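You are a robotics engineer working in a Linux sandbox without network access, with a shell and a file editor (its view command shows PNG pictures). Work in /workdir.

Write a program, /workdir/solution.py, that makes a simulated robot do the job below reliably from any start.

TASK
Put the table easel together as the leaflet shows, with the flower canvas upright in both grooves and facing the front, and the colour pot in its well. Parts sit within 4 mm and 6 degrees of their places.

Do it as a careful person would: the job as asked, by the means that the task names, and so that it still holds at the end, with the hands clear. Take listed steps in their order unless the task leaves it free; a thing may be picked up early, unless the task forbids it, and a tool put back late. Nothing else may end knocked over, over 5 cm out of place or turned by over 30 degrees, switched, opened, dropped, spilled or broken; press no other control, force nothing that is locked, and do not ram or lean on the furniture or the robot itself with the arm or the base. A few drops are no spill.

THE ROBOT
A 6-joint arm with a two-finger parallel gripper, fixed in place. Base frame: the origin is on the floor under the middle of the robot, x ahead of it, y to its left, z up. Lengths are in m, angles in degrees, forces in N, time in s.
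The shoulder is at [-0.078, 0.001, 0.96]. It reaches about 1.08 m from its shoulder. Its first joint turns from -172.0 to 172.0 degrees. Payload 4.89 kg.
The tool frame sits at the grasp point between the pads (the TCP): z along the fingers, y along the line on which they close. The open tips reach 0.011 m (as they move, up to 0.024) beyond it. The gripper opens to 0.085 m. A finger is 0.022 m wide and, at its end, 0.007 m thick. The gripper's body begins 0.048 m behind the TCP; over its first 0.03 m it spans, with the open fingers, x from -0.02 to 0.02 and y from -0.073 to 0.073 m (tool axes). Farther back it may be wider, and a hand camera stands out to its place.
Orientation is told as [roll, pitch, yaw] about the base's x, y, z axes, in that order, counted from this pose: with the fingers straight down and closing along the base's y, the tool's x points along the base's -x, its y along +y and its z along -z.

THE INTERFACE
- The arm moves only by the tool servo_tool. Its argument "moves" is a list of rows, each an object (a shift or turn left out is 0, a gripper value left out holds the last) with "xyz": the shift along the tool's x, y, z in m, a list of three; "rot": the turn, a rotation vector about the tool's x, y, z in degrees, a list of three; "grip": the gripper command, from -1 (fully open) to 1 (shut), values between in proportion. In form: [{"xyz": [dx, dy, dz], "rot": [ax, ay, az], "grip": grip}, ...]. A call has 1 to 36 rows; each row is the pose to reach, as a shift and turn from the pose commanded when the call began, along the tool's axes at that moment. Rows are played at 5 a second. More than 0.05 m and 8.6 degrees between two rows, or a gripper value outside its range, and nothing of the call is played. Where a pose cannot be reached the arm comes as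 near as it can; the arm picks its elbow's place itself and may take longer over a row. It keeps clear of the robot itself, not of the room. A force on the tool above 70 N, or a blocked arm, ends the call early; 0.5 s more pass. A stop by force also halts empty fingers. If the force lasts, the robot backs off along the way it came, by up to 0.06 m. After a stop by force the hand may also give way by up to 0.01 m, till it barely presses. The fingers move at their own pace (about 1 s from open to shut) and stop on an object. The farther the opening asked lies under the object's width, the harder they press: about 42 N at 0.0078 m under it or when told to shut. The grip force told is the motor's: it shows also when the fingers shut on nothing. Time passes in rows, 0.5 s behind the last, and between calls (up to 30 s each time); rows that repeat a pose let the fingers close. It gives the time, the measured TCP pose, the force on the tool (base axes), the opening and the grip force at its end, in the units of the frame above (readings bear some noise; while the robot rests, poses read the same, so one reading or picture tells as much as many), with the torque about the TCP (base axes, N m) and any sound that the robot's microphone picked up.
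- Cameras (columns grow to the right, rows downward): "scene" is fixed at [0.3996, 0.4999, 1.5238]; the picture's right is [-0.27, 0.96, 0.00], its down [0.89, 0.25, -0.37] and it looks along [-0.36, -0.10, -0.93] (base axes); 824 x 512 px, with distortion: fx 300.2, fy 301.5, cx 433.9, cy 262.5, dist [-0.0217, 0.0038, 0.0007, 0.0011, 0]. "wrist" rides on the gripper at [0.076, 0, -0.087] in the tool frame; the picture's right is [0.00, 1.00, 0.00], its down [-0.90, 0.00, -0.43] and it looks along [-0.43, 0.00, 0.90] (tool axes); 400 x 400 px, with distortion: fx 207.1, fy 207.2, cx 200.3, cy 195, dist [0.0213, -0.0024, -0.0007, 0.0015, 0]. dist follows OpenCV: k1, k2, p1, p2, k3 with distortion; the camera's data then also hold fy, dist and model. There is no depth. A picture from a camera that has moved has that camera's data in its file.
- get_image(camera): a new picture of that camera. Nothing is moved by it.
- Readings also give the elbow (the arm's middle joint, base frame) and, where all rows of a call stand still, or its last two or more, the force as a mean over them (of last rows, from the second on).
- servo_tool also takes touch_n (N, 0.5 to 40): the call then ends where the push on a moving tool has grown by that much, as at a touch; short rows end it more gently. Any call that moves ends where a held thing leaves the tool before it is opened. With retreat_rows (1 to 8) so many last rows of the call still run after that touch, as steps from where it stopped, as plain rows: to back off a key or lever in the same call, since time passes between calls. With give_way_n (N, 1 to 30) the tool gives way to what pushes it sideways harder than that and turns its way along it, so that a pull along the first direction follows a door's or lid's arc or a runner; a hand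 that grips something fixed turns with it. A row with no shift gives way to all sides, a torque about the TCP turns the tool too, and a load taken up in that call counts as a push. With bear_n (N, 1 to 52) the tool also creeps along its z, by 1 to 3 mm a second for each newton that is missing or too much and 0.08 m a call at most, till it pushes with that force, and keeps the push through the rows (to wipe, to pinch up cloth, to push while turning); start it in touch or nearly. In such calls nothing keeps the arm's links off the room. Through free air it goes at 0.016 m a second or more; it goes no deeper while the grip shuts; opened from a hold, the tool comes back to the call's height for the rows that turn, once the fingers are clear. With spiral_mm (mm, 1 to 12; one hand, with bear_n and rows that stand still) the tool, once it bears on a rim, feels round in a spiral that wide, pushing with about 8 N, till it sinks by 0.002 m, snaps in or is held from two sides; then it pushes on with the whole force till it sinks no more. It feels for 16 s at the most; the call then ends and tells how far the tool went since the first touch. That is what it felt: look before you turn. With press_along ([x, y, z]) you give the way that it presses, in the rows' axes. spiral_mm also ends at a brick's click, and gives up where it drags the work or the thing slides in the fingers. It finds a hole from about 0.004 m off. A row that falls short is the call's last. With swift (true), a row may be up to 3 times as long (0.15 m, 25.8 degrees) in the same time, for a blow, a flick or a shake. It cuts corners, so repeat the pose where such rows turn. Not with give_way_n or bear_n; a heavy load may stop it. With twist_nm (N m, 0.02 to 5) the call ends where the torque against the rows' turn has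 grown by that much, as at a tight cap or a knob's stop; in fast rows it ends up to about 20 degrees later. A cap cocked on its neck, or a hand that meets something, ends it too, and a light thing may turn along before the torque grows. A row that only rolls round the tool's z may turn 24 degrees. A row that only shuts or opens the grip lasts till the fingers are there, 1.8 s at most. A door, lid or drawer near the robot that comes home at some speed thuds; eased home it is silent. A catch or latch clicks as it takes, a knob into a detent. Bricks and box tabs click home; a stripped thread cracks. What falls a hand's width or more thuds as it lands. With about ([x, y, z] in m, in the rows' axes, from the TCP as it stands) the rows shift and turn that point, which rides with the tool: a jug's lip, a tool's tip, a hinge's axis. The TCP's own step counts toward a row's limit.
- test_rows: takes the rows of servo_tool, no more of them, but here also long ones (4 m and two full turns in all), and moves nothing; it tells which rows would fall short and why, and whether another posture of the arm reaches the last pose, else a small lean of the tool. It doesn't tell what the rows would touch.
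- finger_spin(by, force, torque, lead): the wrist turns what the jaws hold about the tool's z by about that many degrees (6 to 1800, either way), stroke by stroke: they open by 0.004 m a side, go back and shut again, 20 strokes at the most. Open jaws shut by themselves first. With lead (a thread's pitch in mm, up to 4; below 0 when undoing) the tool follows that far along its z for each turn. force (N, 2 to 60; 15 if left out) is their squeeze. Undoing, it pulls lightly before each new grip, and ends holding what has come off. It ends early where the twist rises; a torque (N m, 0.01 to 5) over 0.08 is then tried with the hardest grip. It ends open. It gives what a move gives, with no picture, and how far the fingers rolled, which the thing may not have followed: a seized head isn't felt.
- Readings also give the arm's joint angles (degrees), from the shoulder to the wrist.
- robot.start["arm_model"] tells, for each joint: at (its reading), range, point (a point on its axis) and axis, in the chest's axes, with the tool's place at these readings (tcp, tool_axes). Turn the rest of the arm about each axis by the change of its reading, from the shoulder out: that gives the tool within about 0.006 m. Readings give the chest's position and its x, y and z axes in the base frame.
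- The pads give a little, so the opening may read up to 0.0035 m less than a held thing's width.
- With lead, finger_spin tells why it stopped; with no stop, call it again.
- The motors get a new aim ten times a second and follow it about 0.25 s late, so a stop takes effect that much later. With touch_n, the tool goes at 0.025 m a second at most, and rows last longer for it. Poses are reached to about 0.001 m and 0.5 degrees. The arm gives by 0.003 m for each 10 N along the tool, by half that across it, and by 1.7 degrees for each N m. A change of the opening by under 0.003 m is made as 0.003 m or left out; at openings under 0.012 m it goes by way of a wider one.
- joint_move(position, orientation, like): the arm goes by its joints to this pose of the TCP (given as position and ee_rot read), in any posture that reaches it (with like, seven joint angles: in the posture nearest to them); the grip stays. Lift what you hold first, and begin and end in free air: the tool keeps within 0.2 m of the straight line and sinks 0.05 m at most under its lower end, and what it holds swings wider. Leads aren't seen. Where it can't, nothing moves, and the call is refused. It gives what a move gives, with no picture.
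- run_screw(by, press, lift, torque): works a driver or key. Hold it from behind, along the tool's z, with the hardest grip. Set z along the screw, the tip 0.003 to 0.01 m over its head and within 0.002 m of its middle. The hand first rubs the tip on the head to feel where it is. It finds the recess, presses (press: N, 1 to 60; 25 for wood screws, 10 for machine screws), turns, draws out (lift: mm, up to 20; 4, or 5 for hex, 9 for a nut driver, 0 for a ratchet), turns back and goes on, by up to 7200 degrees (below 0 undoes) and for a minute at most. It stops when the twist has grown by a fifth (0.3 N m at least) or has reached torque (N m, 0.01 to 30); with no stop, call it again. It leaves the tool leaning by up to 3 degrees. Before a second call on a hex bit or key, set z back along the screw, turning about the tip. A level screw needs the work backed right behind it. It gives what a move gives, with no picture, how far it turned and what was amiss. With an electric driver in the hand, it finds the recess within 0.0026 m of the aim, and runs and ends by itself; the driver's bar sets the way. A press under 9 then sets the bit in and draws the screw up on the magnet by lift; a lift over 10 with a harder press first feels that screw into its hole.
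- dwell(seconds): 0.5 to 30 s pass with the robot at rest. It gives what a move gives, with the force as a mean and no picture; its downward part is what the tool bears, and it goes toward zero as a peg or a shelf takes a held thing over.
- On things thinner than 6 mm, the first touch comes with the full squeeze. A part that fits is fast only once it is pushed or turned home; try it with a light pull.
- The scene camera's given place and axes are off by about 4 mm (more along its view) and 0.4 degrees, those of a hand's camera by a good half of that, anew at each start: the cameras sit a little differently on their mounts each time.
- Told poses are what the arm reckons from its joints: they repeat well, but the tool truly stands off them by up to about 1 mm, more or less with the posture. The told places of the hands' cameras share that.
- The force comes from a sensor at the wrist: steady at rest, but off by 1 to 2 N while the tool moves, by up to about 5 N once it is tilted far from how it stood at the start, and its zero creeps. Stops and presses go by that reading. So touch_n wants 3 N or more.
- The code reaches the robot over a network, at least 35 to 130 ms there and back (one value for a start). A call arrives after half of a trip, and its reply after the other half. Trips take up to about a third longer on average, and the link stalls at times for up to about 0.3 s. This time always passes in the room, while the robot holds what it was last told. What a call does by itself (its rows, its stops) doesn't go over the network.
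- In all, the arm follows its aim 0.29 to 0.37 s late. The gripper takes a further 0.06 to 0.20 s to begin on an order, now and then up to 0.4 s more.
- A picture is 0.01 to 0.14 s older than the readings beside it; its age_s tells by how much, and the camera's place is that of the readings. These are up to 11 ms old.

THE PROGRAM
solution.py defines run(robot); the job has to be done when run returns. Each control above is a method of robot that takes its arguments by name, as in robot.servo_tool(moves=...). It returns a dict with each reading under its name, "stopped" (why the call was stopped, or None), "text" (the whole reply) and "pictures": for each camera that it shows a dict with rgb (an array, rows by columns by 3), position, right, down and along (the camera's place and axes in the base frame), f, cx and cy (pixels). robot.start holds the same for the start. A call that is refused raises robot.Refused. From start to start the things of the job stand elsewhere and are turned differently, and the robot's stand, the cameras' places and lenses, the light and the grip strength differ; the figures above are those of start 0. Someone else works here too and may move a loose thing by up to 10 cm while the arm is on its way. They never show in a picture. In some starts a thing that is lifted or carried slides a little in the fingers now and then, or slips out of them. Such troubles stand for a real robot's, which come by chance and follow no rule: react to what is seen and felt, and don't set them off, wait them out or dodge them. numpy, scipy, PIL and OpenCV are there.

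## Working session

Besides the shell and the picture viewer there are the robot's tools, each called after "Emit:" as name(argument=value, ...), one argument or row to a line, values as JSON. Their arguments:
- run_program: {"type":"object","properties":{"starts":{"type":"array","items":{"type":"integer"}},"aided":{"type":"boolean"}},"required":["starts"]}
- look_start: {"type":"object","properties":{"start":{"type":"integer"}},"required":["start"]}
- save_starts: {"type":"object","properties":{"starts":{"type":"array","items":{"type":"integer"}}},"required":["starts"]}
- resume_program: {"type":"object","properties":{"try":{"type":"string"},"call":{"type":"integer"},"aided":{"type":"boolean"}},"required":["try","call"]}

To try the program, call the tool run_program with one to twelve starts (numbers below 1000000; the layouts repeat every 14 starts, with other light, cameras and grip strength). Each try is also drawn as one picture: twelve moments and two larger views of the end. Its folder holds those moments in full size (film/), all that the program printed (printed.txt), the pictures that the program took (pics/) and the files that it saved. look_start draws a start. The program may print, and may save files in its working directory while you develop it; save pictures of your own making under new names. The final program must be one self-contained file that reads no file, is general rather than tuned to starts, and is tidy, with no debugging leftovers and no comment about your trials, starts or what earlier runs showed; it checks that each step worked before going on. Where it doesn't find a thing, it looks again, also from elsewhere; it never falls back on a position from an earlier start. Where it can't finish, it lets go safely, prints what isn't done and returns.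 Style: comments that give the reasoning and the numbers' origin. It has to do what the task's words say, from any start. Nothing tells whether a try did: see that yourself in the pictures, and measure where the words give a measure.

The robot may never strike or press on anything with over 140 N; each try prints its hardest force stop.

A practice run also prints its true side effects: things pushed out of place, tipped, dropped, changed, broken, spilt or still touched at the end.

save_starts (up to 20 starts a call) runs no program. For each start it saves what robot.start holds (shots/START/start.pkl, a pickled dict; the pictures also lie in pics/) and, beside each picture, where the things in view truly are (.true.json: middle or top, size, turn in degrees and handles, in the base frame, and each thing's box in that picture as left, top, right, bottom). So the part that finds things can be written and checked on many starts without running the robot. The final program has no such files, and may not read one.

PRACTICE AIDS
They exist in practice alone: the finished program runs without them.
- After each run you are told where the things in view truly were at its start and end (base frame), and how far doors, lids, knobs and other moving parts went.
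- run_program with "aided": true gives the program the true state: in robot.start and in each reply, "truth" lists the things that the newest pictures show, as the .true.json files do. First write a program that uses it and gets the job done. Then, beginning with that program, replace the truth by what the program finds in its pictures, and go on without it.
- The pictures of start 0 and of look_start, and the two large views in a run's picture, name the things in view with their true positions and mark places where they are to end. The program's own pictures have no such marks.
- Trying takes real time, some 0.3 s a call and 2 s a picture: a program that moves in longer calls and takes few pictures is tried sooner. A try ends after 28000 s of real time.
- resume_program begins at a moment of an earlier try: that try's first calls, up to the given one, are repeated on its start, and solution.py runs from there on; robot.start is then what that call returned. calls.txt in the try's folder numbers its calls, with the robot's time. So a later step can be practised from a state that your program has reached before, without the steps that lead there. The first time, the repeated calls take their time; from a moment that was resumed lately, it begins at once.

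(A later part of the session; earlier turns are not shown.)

```bash
cd /workdir && cat src/g_room.py src/e_arm.py
```

```text
# ----------------------------------------------------------------------------
# What stands where, and how the hand gets round it
# ----------------------------------------------------------------------------

TRAVEL_MARGIN = 18 * MM  # kept free round the hand and its load on the way, as the arm rounds corners
FLOOR_MARGIN = 1.5 * MM  # fingertips may come this near to the board or the table
LINK_RADIUS = 55 * MM    # the wrist's housings and the forearm


class Room:
    def __init__(self, arm):
        self.arm = arm
        self.board = None
        self.fixtures = {}  # shape: pose
        self.foot = Part("foot", FOOT, "beech", [Z], 1, [], np.eye(4), 0)
        self.parts = make_kit()
        self.load = None  # what the hand carries: (shape, pose in the tool frame)

    def set_board(self, board):
        self.board = board
        self.fixtures = {POST_STAND: board @ POST_STAND_ON_BOARD, CANVAS_STAND: board @ CANVAS_STAND_ON_BOARD}

    def part(self, shape, side=0):
        return next(part for part in self.parts if part.shape is shape and part.side == side)

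    def place(self, part):
        """Where the part belongs on the finished easel."""
        return self.foot.pose @ part.seat

    def correction(self, part):
        """The least move that takes the part from where it is to its place."""
        place, step = self.place(part), 1e-3 if part.round else 360 / part.spins
        return place @ turn(Z, step * round(heading(inverse(place) @ part.pose) / step)) @ inverse(part.pose)

    def misfit(self, part):
        """How far a part is off its place, as a share of the 4 mm and 6 degrees that the task allows."""
        move, middle = self.correction(part), apply(part.pose, part.shape.middle)
        turned = np.degrees(np.linalg.norm(untwist(move)[3:]))
        return max(np.linalg.norm(apply(move, middle) - middle) / (4 * MM), turned / 6)

    def entered(self, part):
        """Whether the part is in its seat or on the way in, as when it has slipped from the fingers just above."""
        move, middle = self.correction(part), apply(part.pose, part.shape.middle)
        way = apply(move, middle) - middle
        return (np.hypot(*way[:2]) < 8 * MM and -way[2] < part.entry - 1 * MM
                and np.linalg.norm(untwist(move)[3:]) < np.radians(15))

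    @contextlib.contextmanager
    def built_up_to(self, part):
        """The room as it will be when this part's turn has come."""
        earlier = {other: other.pose for other in self.parts[:self.parts.index(part)] if not other.seated}
        for other in earlier:
            other.pose = self.place(other)
        try:
            yield
        finally:
            for other, pose in earlier.items():
                other.pose = pose

    def things(self, *without):
        """The fixtures and the parts whose places are known, as (shape, pose)."""
        parts = [part for part in [self.foot] + self.parts if part.pose is not None and part not in without]
        return [(BACKGROUND, self.board), *self.fixtures.items()] + [(part.shape, part.pose) for part in parts]

    def over_table(self, points):
        """Which points lie over the stretch of the table on which a part may be."""
        local = apply(inverse(self.board), points)
        return (BACKGROUND.distance(local) > -10 * MM) & (local[..., 1] > TABLE.boxes[0, 1, 0])

    def floor_gap(self, points):
        local = apply(inverse(self.board), points)
        return np.minimum(BOARD.distance(local), TABLE.distance(local)).min()

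    def gap(self, points, *without):
        """The least distance from the points to anything but the floor, up to 0.1 m."""
        least = 0.1
        for shape, pose in self.things(*without):
            local = apply(inverse(pose), points)
            local = local[((local - shape.middle) ** 2).sum(1) < (shape.radius + max(least, 0)) ** 2]
            if len(local):
                least = min(least, shape.distance(local).min())
        return least

    def in_sight(self, eye, points, *without):
        """The share of the points that nothing hides from the eye."""
        hidden = [shape.hides(apply(inverse(pose), points), apply(inverse(pose), eye), -0.7 * MM)
                  for shape, pose in self.things(*without)]
        return 1 - np.any(hidden, axis=0).mean()

    def reachable(self, tool):
        """The posture for this tool pose, if there is one that keeps the wrist off everything."""
        posture = self.arm.posture(tool)
        if posture is None or min(self.gap(posture.links), self.floor_gap(posture.links)) < LINK_RADIUS + 10 * MM:
            return None
        return posture

    def body(self, tool, opening=None):
        """Points all over the hand and its load."""
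        points = hand(opening or self.arm.gap)[1].skin
        if self.load is not None:
            points = np.vstack([points, apply(self.load[1], self.load[0].skin)])
        return apply(tool, points)

    def clearance(self, tool, opening=None):
        points = self.body(tool, opening)
        return min(self.gap(points), self.floor_gap(points))

    def raised(self, tool, height):
        """The tool lifted to the height, and drawn in toward the shoulder as far as the reach demands."""
        if height <= tool[2, 3]:
            return tool
        inward = unit((self.arm.shoulder - tool[:3, 3]) * [1, 1, 0])
        for pull in np.arange(0, 0.16, 0.01):
            lifted = frame((height - tool[2, 3]) * Z + pull * inward) @ tool
            if self.arm.posture(lifted):
                return lifted
        return shift(z=height - tool[2, 3]) @ tool

    def route(self, start, end, lowest=None, tight=1 * MM):
        """Rows from start to end over the lowest arch that is free, or None.

        The straight way down to the end needs only the tight margin, as does the way up from the start.
        """
        postures = [self.arm.posture(start), self.arm.posture(end)]
        # The wrist can't roll right round, which decides the way that the hand turns.
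        yaw_change = None if None in postures else np.diff([p.base - p.roll for p in postures])[0]
        near_start = min(1 * MM, self.clearance(start) - 1 * MM)
        step = 30 * MM if self.load else 45 * MM
        lowest = lowest or min(start[2, 3], end[2, 3])
        for height in np.arange(lowest, self.board[2, 3] + 0.48, 0.02):
            up, over = self.raised(start, height), self.raised(end, height)
            middle = between(up, over, step, 7.5, yaw_change)
            short = apart(start, end) < 40 * MM and len(middle) < 4
            margin = min([TRAVEL_MARGIN] + [self.clearance(tool) for tool in (start, end) if short])
            legs = [(middle, margin - 2 * MM)]
            legs = [(between(start, up, step, 7.5), near_start)] * (up is not start) + legs
            legs += [(between(over, end, step, 7.5), tight)] * (over is not end)
            # An arm that starts in an awkward posture is allowed the rows that lead out of it.
            postured = itertools.dropwhile(lambda tool: not (postures[0] or self.arm.posture(tool)),
                                           (tool for rows, _ in legs for tool in rows))
            if all(map(self.reachable, postured)) and all(self.clearance(tool) >= margin
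                                                          for rows, margin in legs for tool in rows):
                # A repeated row at each corner lets the lagging arm catch up.
                return [tool for rows, _ in legs for tool in rows + rows[-1:]]
        return None

    def travel(self, tool, **options):
        # On longer ways the load passes over a thing as tall as the pot, should someone have put one there.
        here = self.arm.aim
        sag = here[2, 3] - self.body(here)[:, 2].min()
        lowest = max(min(here[2, 3], tool[2, 3]), self.board[2, 3] + 50 * MM + sag)
        rows = self.route(here, tool, lowest if apart(here, tool) > 60 * MM else None)
        if rows is None:
            raise Trouble("found no free way for the hand")
        stopped = self.arm.play(rows, **options)
        if stopped:
            raise Trouble(stopped)

    def viewpoints(self, target, distance, yaw, slant):
        """Free tool poses that show the target just beyond the fingertips, those most like the wish first.

        The yaw is the bearing of the view.
        """
        # The part of the picture that the fingers leave free lies 13 degrees off the tool's axis.
        spot = self.arm.mount[:3, 3] + turn(Y, -13)[:3, 2] * distance
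        changes = itertools.product(range(-180, 180, 15), (-15, 0, 15, 30, 45), (0, 0.05, 0.1))
        for swing, tilt, back in sorted(changes, key=lambda c: abs(c[0]) / 3 + abs(c[1] - slant) + 400 * c[2]):
            tool = frame(target) @ turn(Z, yaw + swing) @ turn(Y, -tilt) @ DOWN @ frame(-spot - back * Z)
            if self.reachable(tool) and self.clearance(tool, FULL_OPENING) > TRAVEL_MARGIN + 10 * MM:
                yield tool


# ----------------------------------------------------------------------------
# The arm
# ----------------------------------------------------------------------------

DOWN = frame(axes=np.diag([-1.0, 1.0, -1.0]))  # the tool's axes at roll, pitch and yaw 0
FULL_OPENING = 85 * MM
ROWS_PER_CALL = 36


def lean(tool):
    """By how many degrees the fingers point away from straight down."""
    return angle(tool[:3, 2], -Z)


def swing_and_yaw(tool):
    """A tool's axes as a turn about the vertical (degrees), followed by a lean (rotation vector)."""
    plumb = upended(tool, -Z)
    return untwist(tool @ inverse(plumb))[3:], heading(plumb @ DOWN)


def between(a, b, step, step_degrees, yaw_change=None):
    """Evenly spaced tool poses from just after a up to b."""
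    (swing_a, yaw_a), (swing_b, yaw_b) = swing_and_yaw(a), swing_and_yaw(b)
    yaw = (yaw_b - yaw_a + 180) % 360 - 180
    if yaw_change is not None:
        yaw += 360 * round((yaw_change - yaw) / 360)
    turned = abs(yaw) + np.degrees(np.linalg.norm(swing_b - swing_a))
    count = max(1, int(np.ceil(max(apart(a, b) / step, turned / step_degrees) - 1e-6)))
    return [twist(np.r_[a[:3, 3] + t * (b - a)[:3, 3], swing_a + t * (swing_b - swing_a)])
            @ turn(Z, yaw_a + t * yaw) @ DOWN for t in np.arange(1, count + 1) / count]


Posture = collections.namedtuple("Posture", "base elbow roll links")


class Arm:
    """The robot's controls in terms of absolute tool poses."""

    def __init__(self, robot):
        self.robot = robot
        self._read(robot.start)
        self.aim = self.tool
        self.told_mount = inverse(self.tool) @ camera_frame(robot.start["pictures"]["wrist"])
        self.mount = self.told_mount
        # The link lengths, from the joints' axes. The list's third entry is no real joint.
        model = robot.start["arm_model"]
        point, axis = np.array(model["point"]), np.array(model["axis"])
        self.limits = np.array(model["range"], float)
        self.shoulder = point[0] + robot.start["chest position"]
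        self.upper, self.fore = (np.linalg.norm(np.cross(axis[1], point[b] - point[a])) for a, b in ((1, 3), (3, 4)))
        self.sideways = abs(axis[1] @ (point[5] - point[0]))
        self.wrist = abs(axis[5] @ (point[6] - point[5]))
        self.hand_length = abs(axis[6] @ (model["tcp"] - point[5]))

    def _read(self, reply):
        axes = Rotation.from_euler("xyz", reply["ee_rot"], degrees=True).as_matrix()
        self.tool = frame(reply["position"], axes) @ DOWN
        self.gap, self.force = reply["finger_gap"], np.array(reply["wrist_force"])

    def posture(self, tool):
        """The joints (degrees) with the elbow up and points along the wrist, or None if out of reach."""
        pointing = tool[:3, 2]
        wrist = tool[:3, 3] - self.hand_length * pointing
        out = wrist - self.shoulder
        if np.hypot(*out[:2]) < 2 * self.sideways:
            return None
        base = np.arctan2(out[1], out[0]) - np.arcsin(self.sideways / np.hypot(*out[:2]))
        ahead = np.array([np.cos(base), np.sin(base), 0])
        left = np.cross(Z, ahead)
        dip = np.arctan2(-pointing[2], pointing @ ahead)
        across = np.sin(dip) * ahead + np.cos(dip) * Z
        inner = wrist - self.wrist * across
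        far, high = (inner - self.shoulder) @ ahead, (inner - self.shoulder)[2]
        cosine = (far ** 2 + high ** 2 - self.upper ** 2 - self.fore ** 2) / (2 * self.upper * self.fore)
        elbow = np.arccos(np.clip(cosine, -1, 1))
        upper = np.arctan2(far, high) - np.arctan2(self.fore * np.sin(elbow), self.upper + self.fore * np.cos(elbow))
        roll = np.arctan2(np.cross(-across, tool[:3, 0]) @ pointing, -across @ tool[:3, 0])
        joints = np.degrees([base, upper, 0, elbow, upper + elbow + np.pi / 2 - dip, np.arccos(pointing @ left), roll])
        # Some degrees are kept in hand at each limit, and more where the arm would lose a freedom.
        spare = np.array([5, 5, -1, 12, 5, 20, 4])
        if (joints < self.limits[:, 0] + spare).any() or (joints > self.limits[:, 1] - spare).any() or joints[5] < 25:
            return None
        if joints[1] < -12:  # leaning further back, the arm meets its own stand
            return None
        forearm = inner - self.sideways * left
        back = np.sin(upper + elbow) * ahead + np.cos(upper + elbow) * Z
        links = [wrist, wrist + 0.05 * pointing, inner, forearm] + [forearm - d * back for d in (0.07, 0.14, 0.21)]
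        return Posture(joints[0], joints[3], joints[6], np.array(links))

    def _servo(self, moves, **options):
        try:
            reply = self.robot.servo_tool(moves=moves, **options)
        except self.robot.Refused as refusal:
            raise Trouble(f"the robot refused a move ({refusal})") from refusal
        self._read(reply)
        return reply

    def play(self, poses, **options):
        """Goes through the poses, a row each. Returns why the robot stopped early, or None."""
        for first in range(0, len(poses), ROWS_PER_CALL):
            batch = poses[first:first + ROWS_PER_CALL]
            steps = [untwist(inverse(self.aim) @ pose) for pose in batch]
            reply = self._servo([{"xyz": s[:3].tolist(), "rot": np.degrees(s[3:]).tolist()} for s in steps], **options)
            self._track_aim([self.aim] + batch, reply)
            if reply["stopped"]:
                return reply["stopped"]
            if apart(self.tool, batch[-1]) > 8 * MM:
                return "the arm fell short"
        return None

    def _track_aim(self, poses, reply):
        """Rows count from the commanded pose. Keeping track of it spares each move the last one's error."""
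        if "on the row's line" in reply["text"]:
            passed = [pose for a, b in zip(poses, poses[1:]) for pose in between(a, b, 0.2 * MM, 1)]
            self.aim = min(passed, key=lambda pose: apart(pose, self.tool))
        elif reply["stopped"] or "now the measured" in reply["text"]:
            self.aim = self.tool
        else:
            error = untwist(inverse(poses[-1]) @ self.tool)
            astray = np.linalg.norm(error[:3]) > 4 * MM or np.linalg.norm(error[3:]) > np.radians(2)
            self.aim = poses[-1] @ twist(error * (1 if astray else 0.1))

    def glide(self, target, step=20 * MM):
        """A straight move; the last row is repeated so that the arm has settled when it ends."""
        return self.play(between(self.aim, target, step, 6) + [target])

    def creep(self, target, touch, step=4 * MM):
        """A slow straight move that ends at a touch of that many newtons."""
        return self.play(between(self.aim, target, step, 1.5), touch_n=touch)

    def grip(self, opening):
        self._servo([{"grip": float(np.clip(1 - 2 * opening / FULL_OPENING, -1, 1))}])

    def shoot(self):
        picture = self.robot.get_image(camera="wrist")["pictures"]["wrist"]
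        # The camera's axes are told more finely than the tool's angles.
        tool = frame(self.tool[:3, 3], (camera_frame(picture) @ inverse(self.told_mount))[:3, :3])
        return Shot(picture, tool @ self.mount, tool, self.gap)

    def scene(self):
        picture = self.robot.get_image(camera="scene")["pictures"]["scene"]
        return Shot(picture, camera_frame(picture))
```

```bash
cd /workdir && cat src/i_look.py; grep -n "" runs/023_start100/trace.txt | sed -n '1,400p' | grep -n -A60 "mount clamp bar" | cut -c1-200 | head -110
```

```text
# ----------------------------------------------------------------------------
# Looking about with the hand camera
# ----------------------------------------------------------------------------

# Views of the whole table, as (x, y, bearing) in the board's frame. The later sweeps look into what the first one hides.
SWEEPS = [[(-0.27, 0.02, 90), (0, 0.02, 90), (0.24, 0.02, 90)],
          [(0.3, 0.08, 30), (0.05, 0.12, 0), (-0.1, 0.12, 180), (-0.35, 0.08, 150)],
          [(-0.45, 0.1, 90), (-0.15, 0.15, -90), (0.1, 0.15, -90), (0.4, -0.05, 0)]]
# Views all round the foot, as (distance, bearing, slant). They tell a shifted camera from a turned one.
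CALIBRATION_VIEWS = [(0.17, 90, 0), (0.2, 0, 15), (0.33, -90, 0), (0.17, -90, -15), (0.2, 180, 0), (0.25, 90, 30)]
NEARBY = 0.14   # someone may move a thing by 0.1 m
PAINTED = 0.06  # the flowers cover over a tenth of the canvas's front


class Lookout:
    """Keeps the room's model true to what the cameras show."""

    def __init__(self, arm, room):
        self.arm, self.room = arm, room
        self.finder = None

    def look(self, target, distance, bearing, slant=0, part=None):
        """A shot of the target; with a part, from where little hides that part. The bearing counts on the board."""
        room = self.room
        tools = list(itertools.islice(room.viewpoints(target, distance, heading(room.board) + bearing, slant),
                                      40 if part else 3))
        if part:
            points = apply(part.pose, part.shape.core)
            tools.sort(key=lambda tool: -min(0.8, room.in_sight(apply(tool, self.arm.mount[:3, 3]), points, part)))
        for tool in tools[:3]:
            if room.route(self.arm.aim, tool, tight=10 * MM):
                room.travel(tool)
                if self.arm.gap < FULL_OPENING - 3 * MM:  # open fingers hide the least
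                    self.arm.grip(FULL_OPENING)
                return self.arm.shoot()
        raise Trouble("found no place to look from")

    def survey(self, sweep):
        return [self.look(apply(self.room.board, [x, y, 0]), 0.42, bearing) for x, y, bearing in sweep]

    def first_glances(self):
        """Shots that might show the board: from where the arm stands, then from higher up and to either side."""
        arm = self.arm
        shots = [arm.scene(), arm.shoot()]
        yield shots
        high = shift(z=0.15) @ arm.aim
        for swing in (0, -30, -60, 30, 60):
            tool = frame(arm.shoulder) @ turn(Z, swing) @ frame(-arm.shoulder) @ high
            if arm.posture(tool) and not arm.glide(tool):
                shots += [arm.scene(), arm.shoot()]
                yield shots

    def find_board(self):
        """Measures the board, and returns the shots that show it."""
        room = self.room
        for shots in self.first_glances():
            for _ in range(2):
                score, room.board = guess_board(shots)
                if score < 0.35:
                    break
                # Till the kit has been found, the hand keeps above its tallest part.
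                room.fixtures = {Shape([slab(400, -200, 200, 0, 190)], spacing=500): room.board}
                shots = self.survey(SWEEPS[0])
                room.board, agreement = fit(BOARD, guess_board(shots)[1], shots, spread((8, 8, 4), (0.1, 0.1, 2)))
                note("board", score, np.array(agreement) * 100)
                if np.mean(agreement) > 0.6:
                    room.set_board(room.board)
                    self.finder = Finder(room, board_colour(shots, room.board))
                    return shots
        raise Trouble("the work board is not to be seen")

    def search_table(self, part, shots):
        return self.finder.search(part, shots, apply(self.room.board, [0, 0.05, 0]), 0.6, 0.28)

    def take_stock(self):
        """Finds the board and the parts, and calibrates the hand camera on the foot."""
        room, arm, foot = self.room, self.arm, self.room.foot
        overview = self.find_board()
        for shots in itertools.chain([overview], map(self.survey, SWEEPS[1:])):
            for part in [foot] + room.parts:
                found = part.pose is None and self.search_table(part, shots)
                if found:
                    part.pose = found[0].pose
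            if all(part.pose is not None for part in [foot] + room.parts):
                break
        if foot.pose is None:
            raise Trouble("the easel's foot is not to be found")
        shots = overview + [self.look(apply(foot.pose, 36 * MM * Z), *view) for view in CALIBRATION_VIEWS]
        arm.mount, foot.pose = calibrate(shots, arm.mount, FOOT, foot.pose, room.things(foot))
        note("calibrated", untwist(inverse(arm.told_mount) @ arm.mount) * 1000, err(FOOT, foot.pose))
        level = shift(z=foot.pose[2, 3] - room.board[2, 3]) @ room.board
        room.set_board(fit(BOARD, level, overview, spread((4, 4, 0.1), (0.05, 0.05, 0.5)))[0])
        note("board", untwist(room.board) * 1000)
        self.refresh(overview)

    def refresh(self, shots, *without):
        """Follows up the loose parts that ought to show in the shots."""
        for part in self.room.parts:
            if part.pose is not None and not part.seated and part not in without:
                clear = self.finder.showing(part, part.pose, shots, 0.8)
                found = clear and self.nearby(part, clear)
                if found:
                    part.pose = found.pose

    def nearby(self, part, shots):
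        """A sighting of the part where it was last seen, or else not far from there, or None."""
        found = [self.finder.confirm(part, part.pose, shots)]
        if part.upset or found[0].score <= CONVINCING:  # a wrong side up can be convincing too
            reach = NEARBY + part.shape.radius
            found += self.finder.search(part, shots, apply(part.pose, part.shape.middle), reach, reach)
        best = max(found, key=lambda sighting: sighting.score)
        return best if best.score > CONVINCING else None

    def leads(self, part):
        """Places where the part may be: where it was last seen, then wherever new surveys show its like."""
        if part.pose is not None:
            yield part.pose
        for sweep in SWEEPS:
            shots = self.survey(sweep)
            self.refresh(shots, part)
            for sighting in self.search_table(part, shots)[:2]:
                yield sighting.pose

    def locate(self, part):
        """Measures a loose part from two sides, an upset one from four, and returns these shots."""
        swings = (-130, -40, 40, 130) if part.upset else (-40, 40)
        for part.pose in self.leads(part):
            for _ in range(2):
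                middle = apply(part.pose, part.shape.middle)
                bearing = np.degrees(np.arctan2(*(middle - self.arm.shoulder)[1::-1])) - heading(self.room.board)
                shots = [self.look(middle, 0.18 + part.shape.radius, bearing + swing, 15, part) for swing in swings]
                sighting = self.nearby(part, shots)
                if sighting is None:
                    break
                part.pose = sighting.pose
                if np.linalg.norm(apply(part.pose, part.shape.middle) - middle) < 30 * MM:
                    self.refresh(shots, part)
                    return shots
        part.pose, part.upset = None, True
        raise Trouble(f"the {part.name} is not to be found")

    def face_canvas(self, shots):
        """Settles which side of the canvas is its front, by the paint on it."""
        canvas = self.room.part(CANVAS)
        for flip in (None, 0, 180):
            if flip is not None:
                bearing = heading(canvas.pose) + flip + 90 - heading(self.room.board)
                shots = shots + [self.look(apply(canvas.pose, CANVAS.middle), 0.22, bearing, 30)]
            sides = [canvas.pose, canvas.pose @ turn(Z, 180)]
            paint = [self.finder.painted(pose, shots) for pose in sides]
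            note("paint", paint)
            if max(paint) > PAINTED:
                canvas.pose = sides[np.argmax(paint)]
                return
        raise Trouble("the canvas shows no flowers on either side")

    def measure_seated(self, part, shots):
        """Fits a part that has been set on the easel, allowing for the play that it has there."""
        room, place = self.room, self.room.place(part)
        if part.shape is POST:
            # It rocks about the middle of its socket. Half of its last lean is expected, so that errors can't add up.
            pivot = upended(place @ shift(z=SOCKET_DEPTH / 2), part.pose[:3, 2] + Z)
            return self.finder.judge(part, pivot @ shift(z=-SOCKET_DEPTH / 2), shots,
                                     spread((0.3, 0.3, 0.7), (1, 1, 0.01)), pivot)
        guess = upended(shift(z=place[2, 3] - part.pose[2, 3]) @ part.pose, Z)
        doubt = spread((2, 1.5, 3), (3, 3, 0.01) if part.round else (0.5, 0.5, 1.5))  # round parts may sit cocked
        if part.shape is CANVAS and room.part(BAR).seated:
            doubt = spread((0.7, 0.7, 0.2), 0.3)  # it is shut in, and only its side edges show
        return self.finder.judge(part, guess, shots, doubt, frame(apply(guess, part.shape.middle), place[:3, :3]))

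    def inspect(self):
        """Measures the easel from two sides. A part that three such looks don't show there counts as loose again."""
        room, foot = self.room, self.room.foot
        unseen = [part for part in room.parts if part.seated]
        for bearings in ((55, 125), (35, 145), (75, 105)):
            facing = heading(inverse(room.board) @ foot.pose)
            shots = [self.look(apply(foot.pose, 0.11 * Z), 0.26, facing + bearing, 45) for bearing in bearings]
            sighting = self.finder.judge(foot, foot.pose, shots, spread((2, 2, 0.05), (0.01, 0.01, 0.7)))
            found = sighting if sighting.score > 0.6 * CONVINCING else self.nearby(foot, shots)
            if found is None:
                continue
            moved, foot.pose = found.pose @ inverse(foot.pose), found.pose
            for part in room.parts:
                if part.seated:
                    part.pose = moved @ part.pose
            if found is sighting:
                for part in list(unseen):
                    seen = self.measure_seated(part, shots)
                    if seen.score > 0.6 * CONVINCING:
                        part.pose = seen.pose
                        unseen.remove(part)
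                        note("misfit", part.name, "%.2f" % room.misfit(part), (inverse(room.place(part)) @ part.pose @ frame(part.shape.middle))[:3, 3] * 1000 - part.shape.middle * 1000)
                if not unseen:
                    return shots
        if found is None:
            raise Trouble("the easel is no longer to be seen")
        for part in unseen:
            part.pose, part.seated = None, False
        return shots
250:250:===== mount clamp bar 0
251-251:   #125 servo t=282.7 n=23  p=[0.7516, 0.6451, 0.9334] r=[0.0, -15.0, 17.4] F=[1.2, 0.4, -0.9] gap=0.0846  
252-252:   #126 picture 48
253-253:   #127 servo t=285.8 n=10  p=[0.7701, 0.6271, 0.934] r=[-0.2, -15.0, 67.4] F=[0.4, 0.0, -0.6] gap=0.0846  
254-254:   #128 picture 49
255-255:judge clamp bar [80.6 74.2] [91.9 93.5] at [779.7 655.5 757.5] tilt 10.4 yaw 115.7
256-256:stopover 14.576278246200257 21.695852552254788 23.277777381666017 18
257-257:   #129 servo t=289.4 n=1 grip p=[0.77, 0.6271, 0.9341] r=[-0.2, -15.0, 67.4] F=[0.8, 0.2, -0.6] gap=0.0406  
258-258:   #130 servo t=294.3 n=20  p=[0.8024, 0.5832, 0.8256] r=[9.4, 19.7, -61.8] F=[0.3, -0.4, 0.0] gap=0.0406  
259-259:   #131 picture 50
260-260:judge clamp bar [75.9] [90.9] at [779.  655.6 757.6] tilt 10.9 yaw 115.7
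261-261:judge clamp bar [73.9 68.5 71.2] [84.  87.1 91. ] at [773.8 666.5 759.3] tilt 10.8 yaw 115.5
262-262:   #132 servo t=296.4 n=5  p=[0.7972, 0.5948, 0.8283] r=[8.5, 19.1, -62.1] F=[0.5, -1.7, -0.3] gap=0.0406  
263-263:   #133 servo t=300.0 n=14 {'touch_n': 5} p=[0.7959, 0.6141, 0.777] r=[8.5, 19.1, -62.0] F=[0.7, -1.5, -0.5] gap=0.0406  
264-264:   #134 picture 51
265-265:judge clamp bar [72.2] [94.4] at [773.5 666.8 758.8] tilt 10.8 yaw 115.4
266-266:   #135 servo t=301.5 n=1 grip p=[0.7962, 0.6141, 0.7785] r=[8.6, 19.1, -62.0] F=[1.1, -1.0, 2.4] gap=0.03  
267-267:   #136 picture 52
268-268:truth at [774.  666.5 759.1] tilt 10.6 yaw -64.2
269-269:judge clamp bar [73.6] [96.6] at [47.5 -2.2 36.3] tilt 159.4 yaw 178.5
270-270:truth2 at [772.4 665.7 759.8] tilt 7.6 yaw -62.7
271-271:   #137 servo t=305.9 n=17 {'touch_n': 10} p=[0.7964, 0.6146, 0.8423] r=[8.6, 19.1, -62.0] F=[0.2, -0.8, -1.5] gap=0.03  
272-272:   #138 picture 53
273-273:truth at [772.6 666.2 823.5] tilt 7.6 yaw -62.7
274-274:hold SLID 0.16 px still 1.08 [-0.5 -0.  -0.4 -3.5  1.4  0.1]
275-275:judge clamp bar [78.4] [95.8] at [48.2 -2.  33.5] tilt 163.3 yaw 178.5
276-276:truth2 at [772.6 665.9 826.4] tilt 7.9 yaw -62.3
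277-277:   #139 servo t=309.7 n=14  p=[0.6993, 0.4934, 0.8086] r=[12.0, 12.1, 1.0] F=[-0.1, -1.5, -0.7] gap=0.03  
278-278:   #140 picture 54
279-279:truth at [645.1 497.4 786.2] tilt 0.3 yaw 0.0
280-280:hold  0.00 px still 0.86 [-0.   0.   0.2  0.1  0.1  0. ]
281-281:   #141 servo t=313.4 n=30 {'touch_n': 3.5} p=[0.6993, 0.4933, 0.7826] r=[12.0, 12.1, 1.0] F=[0.3, -1.4, 0.7] gap=0.0296 stopped in row 15: the force on the tool changed by as much as was ask 
282-282:   #142 servo t=314.8 n=1 grip p=[0.6993, 0.4934, 0.7826] r=[12.0, 12.1, 1.0] F=[0.5, -1.3, 0.6] gap=0.0421  
283-283:   #143 servo t=317.7 n=11 {'touch_n': 15} p=[0.7107, 0.4815, 0.8351] r=[12.0, 12.1, 1.0] F=[-0.5, -1.4, -0.1] gap=0.0421  
284-284:   #144 servo t=319.9 n=6  p=[0.6145, 0.4955, 0.9372] r=[0.3, -15.0, 0.3] F=[0.9, 0.9, -1.3] gap=0.0421  
285-285:   #145 servo t=321.4 n=1 grip p=[0.6146, 0.4954, 0.9373] r=[0.3, -15.0, 0.3] F=[1.1, 0.8, -1.3] gap=0.085  
286-286:   #146 picture 55
287-287:   #147 servo t=325.5 n=15  p=[0.6419, 0.4674, 0.938] r=[0.1, -14.9, 80.1] F=[1.2, -0.3, -0.6] gap=0.085  
288-288:   #148 picture 56
289-289:judge clamp bar [69.2 70.6] [83.  84.3] at [645.3 498.2 758.6] tilt 0.1 yaw -0.5
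290-290:direct 0.16543381203218033 0.06575528821067936 0.17555197294844468
291-291:   #149 servo t=327.4 n=1 grip p=[0.6418, 0.4675, 0.938] r=[0.0, -14.9, 80.1] F=[0.7, -0.1, -0.5] gap=0.0538  
292-292:   #150 servo t=331.0 n=14  p=[0.6448, 0.4984, 0.8306] r=[0.1, 0.0, -0.6] F=[0.5, -0.2, -0.6] gap=0.0538  
293-293:   #151 picture 57
294-294:judge clamp bar [63.] [82.1] at [644.9 498.2 758.9] tilt 0.3 yaw -0.7
295-295:judge clamp bar [68.5 71.  63.1] [83.  84.3 82.3] at [645.3 498.2 758.8] tilt 0.1 yaw -0.6
296-296:   #152 servo t=332.4 n=2  p=[0.6449, 0.4984, 0.8308] r=[0.1, 0.0, -0.6] F=[0.5, -0.5, -0.6] gap=0.0538  
297-297:   #153 servo t=336.0 n=14 {'touch_n': 5} p=[0.6449, 0.4983, 0.7759] r=[0.1, 0.0, -0.6] F=[1.0, -0.5, -0.7] gap=0.0538  
298-298:   #154 picture 58
299-299:judge clamp bar [65.2] [81.] at [644.6 498.  758.7] tilt 0.1 yaw -0.6
300-300:   #155 servo t=337.9 n=1 grip p=[0.6449, 0.4983, 0.7761] r=[0.1, 0.0, -0.6] F=[0.9, -0.4, -0.7] gap=0.0281  
301-301:   #156 picture 59
302-302:truth at [645.3 498.3 758.8] tilt 0.1 yaw -0.5
303-303:judge clamp bar [57.5] [80.8] at [-0.3 -0.  17.3] tilt 179.9 yaw -179.8
304-304:truth2 at [645.2 498.3 758.8] tilt 0.1 yaw -0.8
305-305:   #157 servo t=340.2 n=7 {'touch_n': 10} p=[0.6449, 0.4983, 0.8006] r=[0.1, 0.1, -0.6] F=[0.9, -0.3, -0.9] gap=0.0281  
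306-306:   #158 picture 60
307-307:truth at [645.2 498.3 783.3] tilt 0.1 yaw -0.7
308-308:hold  0.02 px still 1.28 [ 0.3 -0.  -0.1  0.2  0.3 -0.1]
309-309:   #159 servo t=345.4 n=20  p=[0.4463, 0.6475, 0.9683] r=[0.1, 2.5, 0.4] F=[0.5, -0.3, -0.5] gap=0.0281  
310-310:   #160 picture 61
```

```bash
cd /workdir && cat tmp/hook.py; cat tmp/s.sh; cat tmp/pics.py
```

```text
_plain_run = run
def run(robot):
    import pickle, time, builtins
    global print
    log = [("start", {}, robot.start)]
    trace = open("trace.txt", "w")
    def note(*a):
        builtins.print(*a, file=trace, flush=True)
    def loud(*a):
        note("!!", *a); builtins.print(*a)
    print = loud
    globals()["note"] = note
    class Spy:
        start, Refused = robot.start, robot.Refused
        def __getattr__(self, name):
            def call(**k):
                r = getattr(robot, name)(**k)
                log.append((name, k, r))
                if name != "get_image":
                    m = k.get("moves", [{}])
                    note("   #%d %s t=%.1f n=%d %s p=%s r=%s F=%s gap=%s %s" % (len(log) - 1, name[:5], r["clock"], len(m), {a: b for a, b in k.items() if a != "moves"} or ("grip" if "grip" in m[0] else ""), r["position"], r["ee_rot"], r["wrist_force"], r["finger_gap"], (r["stopped"] or "")[:70]), " ".join(l[:150] for l in r["text"].split("\n") if "sound" in l or "heard" in l or "out of reach" in l))
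                else:
                    note("   #%d picture %d" % (len(log) - 1, sum(l[0] == "get_image" for l in log)))
                    globals()["TRUTH"] = r.get("truth")
                return r
            return call
    np.set_printoptions(precision=1, suppress=True, linewidth=200)
    try:
        _plain_run(Spy())
    finally:
        pickle.dump(log, open("log.pkl", "wb"))
        note("cpu", time.process_time())


TRUTH = None
def err(shape, pose):
    """Offset of an estimate from the nearest true thing of its kind, in mm."""
    name = {POST: "post", KNOB: "knob", LEDGE: "ledge", CANVAS: "canvas", BAR: "bar", POT: "pot", FOOT: "foot"}[shape]
    m = apply(pose, shape.middle)
    if shape is FOOT: m = apply(pose, [0, -0.0075, 0.018])
    c = [t for t in TRUTH or [] if t["name"].split()[-1] == name]
    s = "at %s tilt %.1f yaw %.1f" % (m * 1000, angle(pose[:3, 2], Z), heading(pose))
    if c:
        t = min(c, key=lambda t: np.linalg.norm(m - t["centre"]))
        s += " ERR %s true tilt %s yaw %s" % ((m - t["centre"]) * 1000, t["tilt"], t["yaw"])
    return s
#!/bin/bash
# summary of a run
grep -E "^(=====|hold|poke|pressed|direct|stopover|!!|paint)" runs/$1/trace.txt | awk '
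/^=====/{printf "\n%s %s %s:", $2,$3,$4; next}
/^poke/{for(i=1;i<=NF;i++) if($i=="height") printf " p%.1f", $(i+1); next}
/^hold/{s=($2=="SLID")?"SLID":"h"; for(i=1;i<=NF;i++) if($i=="px") printf " %s%s", s,$(i-1); next}
/^pressed/{printf " press%.1f",$2; next}
/^direct/{printf " D%.1f(%d/%d)",$2,$3+.5,$4+.5; next}
/^stopover/{printf " VIA%.1f(%d/%d)",$2,$3+.5,$4+.5; next}
/^paint/{gsub(/np.float64/,"");printf " %s", substr($0,1,12); next}
{printf " [%s]", substr($0,4,70)}'; echo
# usage: pics.py run:n,n,n ...
import sys,cv2,pickle,numpy as np
t=[]
for a in sys.argv[1:]:
    r,ns=a.split(':');L=[l for l in pickle.load(open(f'/workdir/runs/{r}/log.pkl','rb')) if l[0]=='get_image']
    for n in ns.split(','):
        im=list(L[int(n)-1][2]['pictures'].values())[-1]['rgb'][...,::-1].astype(np.uint8);im=cv2.resize(im,(im.shape[1]*400//im.shape[0],400))[:,:400].copy()
        cv2.putText(im,f'{r[4:]} {n}',(4,16),0,.5,(0,255,255),1);t.append(im)
while len(t)%4: t.append(t[0]*0)
cv2.imwrite('/workdir/tmp/a.png',np.vstack([np.hstack(t[i:i+4]) for i in range(0,len(t),4)]))
```

```bash
cd /workdir && sed -n '205,249p;310,330p' runs/023_start100/trace.txt | cut -c1-220; echo ...; awk 'NR>330' runs/023_start100/trace.txt | grep -E "^(poke|!!|=====|misfit|judge (right|left) post)" | head -50 | cut -c1-200
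```

```text
judge canvas [82.5 96.8] [ 91.9 100. ] at [685.5 651.8 793. ] tilt 0.2 yaw -90.1
judge clamp bar [77.7 80.6] [93.1 95.1] at [780.4 655.4 756.6] tilt 10.3 yaw 115.7
paint [np.float64(0.2575516693163752), 0.0]
direct 1.5521013739225273 14.954302373489243 15.143619105184499
   #104 servo t=232.1 n=1 grip p=[0.6855, 0.6307, 0.954] r=[-0.1, -14.8, 86.2] F=[0.3, -0.6, -0.5] gap=0.0382  
   #105 servo t=237.9 n=25  p=[0.6851, 0.6353, 0.8853] r=[0.2, 14.9, -89.9] F=[0.9, -0.7, -0.6] gap=0.0382  
   #106 picture 41
judge canvas [95.7] [100.] at [685.2 652.  792.6] tilt 0.5 yaw -90.0
judge canvas [87.2 96.3 95.6] [ 92.1 100.  100. ] at [685.3 651.6 793.3] tilt 0.3 yaw -90.0
   #107 servo t=239.3 n=2  p=[0.6851, 0.6353, 0.8854] r=[0.2, 14.9, -89.9] F=[1.0, -0.9, -0.7] gap=0.0382  
   #108 servo t=242.8 n=14 {'touch_n': 5} p=[0.6847, 0.6495, 0.8316] r=[0.2, 14.9, -89.8] F=[0.6, -0.7, -0.3] gap=0.0382  
   #109 picture 42
judge canvas [92.9] [100.] at [685.3 651.6 793.1] tilt 0.4 yaw -90.0
   #110 servo t=244.8 n=1 grip p=[0.6847, 0.6494, 0.8319] r=[0.2, 14.9, -89.9] F=[0.5, -0.6, -0.4] gap=0.0121  
   #111 picture 43
truth at [684.9 651.5 793.3] tilt 0.3 yaw -89.9
judge canvas [85.4] [69.] at [-7.8 -0.1 37.9] tilt 165.0 yaw 179.9
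truth2 at [684.8 651.6 793.3] tilt 0.2 yaw -89.9
   #112 servo t=247.0 n=7 {'touch_n': 10} p=[0.6844, 0.6495, 0.8577] r=[0.2, 14.9, -89.9] F=[0.4, -0.5, -1.8] gap=0.0121  
   #113 picture 44
truth at [684.5 651.6 819.1] tilt 0.3 yaw -89.8
hold  0.01 px still 1.01 [-0.1 -0.  -0.  -0.   0.4  0. ]
   #114 servo t=254.3 n=30  p=[0.4471, 0.6472, 0.9069] r=[0.0, 15.2, 0.1] F=[-0.7, -1.3, -0.2] gap=0.0121  
   #115 picture 45
truth at [444.8 647.1 868.3] tilt 0.2 yaw 0.2
hold  0.01 px still 1.04 [-0.   0.  -1.   0.1 -0.7  0. ]
   #116 servo t=256.2 n=5 {'touch_n': 3.5} p=[0.4471, 0.6473, 0.8967] r=[0.0, 15.2, 0.1] F=[-0.1, -0.7, 0.0] gap=0.0121  
   #117 servo t=261.8 n=31 {'touch_n': 3.5} p=[0.4475, 0.6472, 0.8819] r=[0.0, 15.1, 0.1] F=[-0.3, -0.7, 0.3] gap=0.0121 stopped in row 25: the force on the tool changed by as much as was ask 
poke [-0.  0.  0.] height -0.1615735882494196 [-0.3 -0.7  0.3]
   #118 servo t=263.2 n=1 grip p=[0.4475, 0.6472, 0.8819] r=[0.0, 15.1, 0.1] F=[-0.4, -0.9, -0.1] gap=0.0257  
   #119 servo t=266.1 n=11 {'touch_n': 15} p=[0.4624, 0.6467, 0.9346] r=[0.0, 15.0, 0.1] F=[-0.3, -1.0, -0.6] gap=0.0257  
   #120 servo t=270.2 n=16  p=[0.3871, 0.5603, 0.989] r=[0.1, -45.1, 54.9] F=[1.6, -0.8, -1.8] gap=0.0257  
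   #121 servo t=271.9 n=1 grip p=[0.3872, 0.5603, 0.9891] r=[0.1, -45.1, 54.9] F=[1.5, -0.9, -1.7] gap=0.0846  
   #122 picture 46
   #123 servo t=276.5 n=18  p=[0.5061, 0.5627, 0.9894] r=[0.2, -45.3, 125.0] F=[-0.7, -4.0, 0.2] gap=0.0846  
   #124 picture 47
judge foot [78.8 81.5] [49.2 45.8] at [444.9 638.8 766.4] tilt 0.2 yaw 0.1
judge right post [93.2 92.3] [73.6 81.9] at [517.4 646.6 839.6] tilt 0.4 yaw 0.1
misfit right post 0.15 [0.4 0.3 0.4]
judge left post [94.6 88.9] [97.6 82.3] at [373.2 646.5 839.6] tilt 0.3 yaw 0.1
misfit left post 0.12 [ 0.1  0.5 -0.1]
judge ledge [96.  91.1] [98.6 99.3] at [445.2 622.7 794.5] tilt 0.6 yaw 0.2
misfit ledge 0.14 [0.3 0.5 0.1]
judge canvas [79.6 78.4] [88.5 88.8] at [444.8 646.5 841.6] tilt 0.3 yaw 0.2
misfit canvas 0.47 [-0.2  0.4 -1.8]
   #160 picture 61
truth at [445.9 647.5 951. ] tilt 2.5 yaw 0.2
hold  0.01 px still 1.11 [ 0.4 -0.   0.  -0.  -0.1 -0.1]
   #161 servo t=347.6 n=6 {'touch_n': 3.5} p=[0.446, 0.6476, 0.9581] r=[0.1, 2.5, 0.4] F=[0.6, 0.0, -0.8] gap=0.0281  
   #162 servo t=351.6 n=36 {'touch_n': 3.5} p=[0.4468, 0.6474, 0.9485] r=[0.2, 2.0, 0.4] F=[0.4, -0.3, 0.1] gap=0.0281 stopped in row 17: the force on the tool changed by as much as was ask 
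poke [0. 0. 0.] height 38.71261647867041 [ 0.4 -0.3  0.1]
   #163 servo t=352.9 n=2  p=[0.4466, 0.6476, 0.9537] r=[0.0, 2.7, 0.4] F=[0.4, -0.5, -1.0] gap=0.0281  
   #164 picture 62
truth at [446.1 647.6 936.4] tilt 2.7 yaw 0.2
hold  0.01 px still 1.08 [ 0.3 -0.1 -0.3  0.  -0.1 -0.1]
   #165 servo t=356.2 n=36 {'touch_n': 3.5} p=[0.4456, 0.6471, 0.9493] r=[0.0, 2.5, 0.4] F=[0.4, -0.1, 0.6] gap=0.0281 stopped in row 13: the force on the tool changed by as much as was ask 
poke [-1.6  0.   0. ] height 39.5189577453644 [ 0.4 -0.1  0.6]
   #166 servo t=357.4 n=2  p=[0.445, 0.6472, 0.9542] r=[0.0, 2.4, 0.4] F=[0.7, 0.1, -1.0] gap=0.0281  
   #167 picture 63
truth at [444.6 647.2 936.9] tilt 2.3 yaw 0.3
hold  0.01 px still 1.12 [-0.  -0.  -0.3  0.2 -0.4 -0.1]
   #168 servo t=361.0 n=36 {'touch_n': 3.5} p=[0.4484, 0.6468, 0.9488] r=[0.0, 2.3, -0.1] F=[0.1, -0.2, 0.6] gap=0.0281 stopped in row 14: the force on the tool changed by as much as was ask 
poke [1.6 0.  0. ] height 39.01613091882328 [ 0.1 -0.2  0.6]
   #169 servo t=362.2 n=2  p=[0.4482, 0.647, 0.9536] r=[0.0, 2.5, -0.1] F=[-0.1, 0.0, -0.8] gap=0.0281  
   #170 picture 64
truth at [447.8 647.  936.3] tilt 2.4 yaw -0.2
...
poke [-0.8 -1.4  0. ] height 38.71052070531644 [ 0.2 -0.3 -0.2]
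poke [-0.8  1.4  0. ] height 38.309648436667956 [ 0.  -0.1  0.7]
poke [ 0.8 -1.4  0. ] height 37.70816281468103 [ 0.5 -0.1  2.6]
poke [0.8 1.4 0. ] height 38.10913650271819 [ 0.4 -0.2  0.8]
poke [-2.4 -1.4  0. ] height 38.30965755425786 [0.6 0.3 0.3]
poke [-2.4  1.4  0. ] height 38.9137111720439 [ 1.  -0.7  0.6]
poke [ 2.4 -1.4  0. ] height 38.51251502615938 [ 0.4 -0.1  1. ]
poke [2.4 1.4 0. ] height 38.71258913055398 [-0.1 -0.3  0.6]
poke [ 0.  -2.8  0. ] height 38.008859432828615 [ 0.3 -0.4  0.1]
poke [0.  2.8 0. ] height 37.606992032932716 [ 0.5 -0.1  2.3]
poke [-3.2  0.   0. ] height 38.10815369620213 [ 0.4 -0.3  1.3]
poke [3.2 0.  0. ] height 37.90815369620215 [ 0.2 -0.3  0.6]
poke [-1.6 -2.8  0. ] height 38.10913650271819 [ 0.3 -0.7  0.8]
poke [-1.6  2.8  0. ] height 38.411485352707 [ 0.9 -0.7  0.7]
poke [ 1.6 -2.8  0. ] height 38.008162814681 [0.8 0.1 2.6]
poke [1.6 2.8 0. ] height 38.11052982242013 [ 0.4 -0.1  1.2]
!! Trouble: the clamp bar would not go into its seat.
judge right post [92.7 91.3] [75.2 79.1] at [517.3 646.6 839.6] tilt 0.2 yaw 0.1
misfit right post 0.11 [0.1 0.2 0.4]
judge left post [93.6 90.2] [97.6 82.6] at [373.2 646.6 839.7] tilt 0.2 yaw 0.1
misfit left post 0.10 [0.  0.4 0. ]
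misfit ledge 0.11 [0.2 0.4 0. ]
misfit canvas 0.18 [-0.3  0.6 -0.3]
===== mount clamp bar 0
poke [0. 0. 0.] height 0.6231608660199894 [0.1 0.2 0.5]
judge right post [90.  93.4] [72.7 79.9] at [517.3 646.7 839.7] tilt 0.1 yaw 0.0
misfit right post 0.12 [-0.   0.2  0.5]
judge left post [92.6 90.6] [95.2 77. ] at [373.4 646.7 839.9] tilt 0.2 yaw 0.0
misfit left post 0.10 [0.  0.3 0.2]
misfit ledge 0.12 [0.1 0.3 0.3]
misfit canvas 0.13 [-0.3  0.4  0. ]
misfit clamp bar 0.36 [0.2 1.4 0.2]
===== mount right knob 1
poke [0. 0. 0.] height 10.782960547247033 [0.7 0.5 0.3]
poke [0. 0. 0.] height 8.88296054724702 [0.5 0.5 0.9]
judge right post [79.  86.9] [66.1 82. ] at [516.9 647.3 839.3] tilt 0.6 yaw 0.1
misfit right post 0.23 [-0.2  0.9 -0. ]
judge left post [92.  80.7] [97. 81.] at [373.1 646.6 839.5] tilt 0.3 yaw 0.1
misfit left post 0.11 [ 0.   0.4 -0.1]
misfit ledge 0.11 [0.2 0.4 0.2]
misfit canvas 0.14 [-0.2  0.5  0. ]
misfit clamp bar 0.40 [0.4 1.6 0.1]
misfit right knob 0.07 [-0.   0.1  0.3]
===== mount left knob -1
poke [0. 0. 0.] height 8.664734871285496 [ 0.4 -2.6  1. ]
poke [0. 0. 0.] height 4.982740447930678 [ 0.3 -2.2  1.2]
judge right post [91.  95.7] [77.2 92.3] at [517.1 646.8 839.3] tilt 0.2 yaw 0.1
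misfit right post 0.08 [ 0.1  0.3 -0. ]
judge left post [90.7 86.1] [92.8 76.6] at [373.4 646.7 839.6] tilt 0.4 yaw 0.1
misfit left post 0.14 [ 0.3  0.5 -0. ]
```

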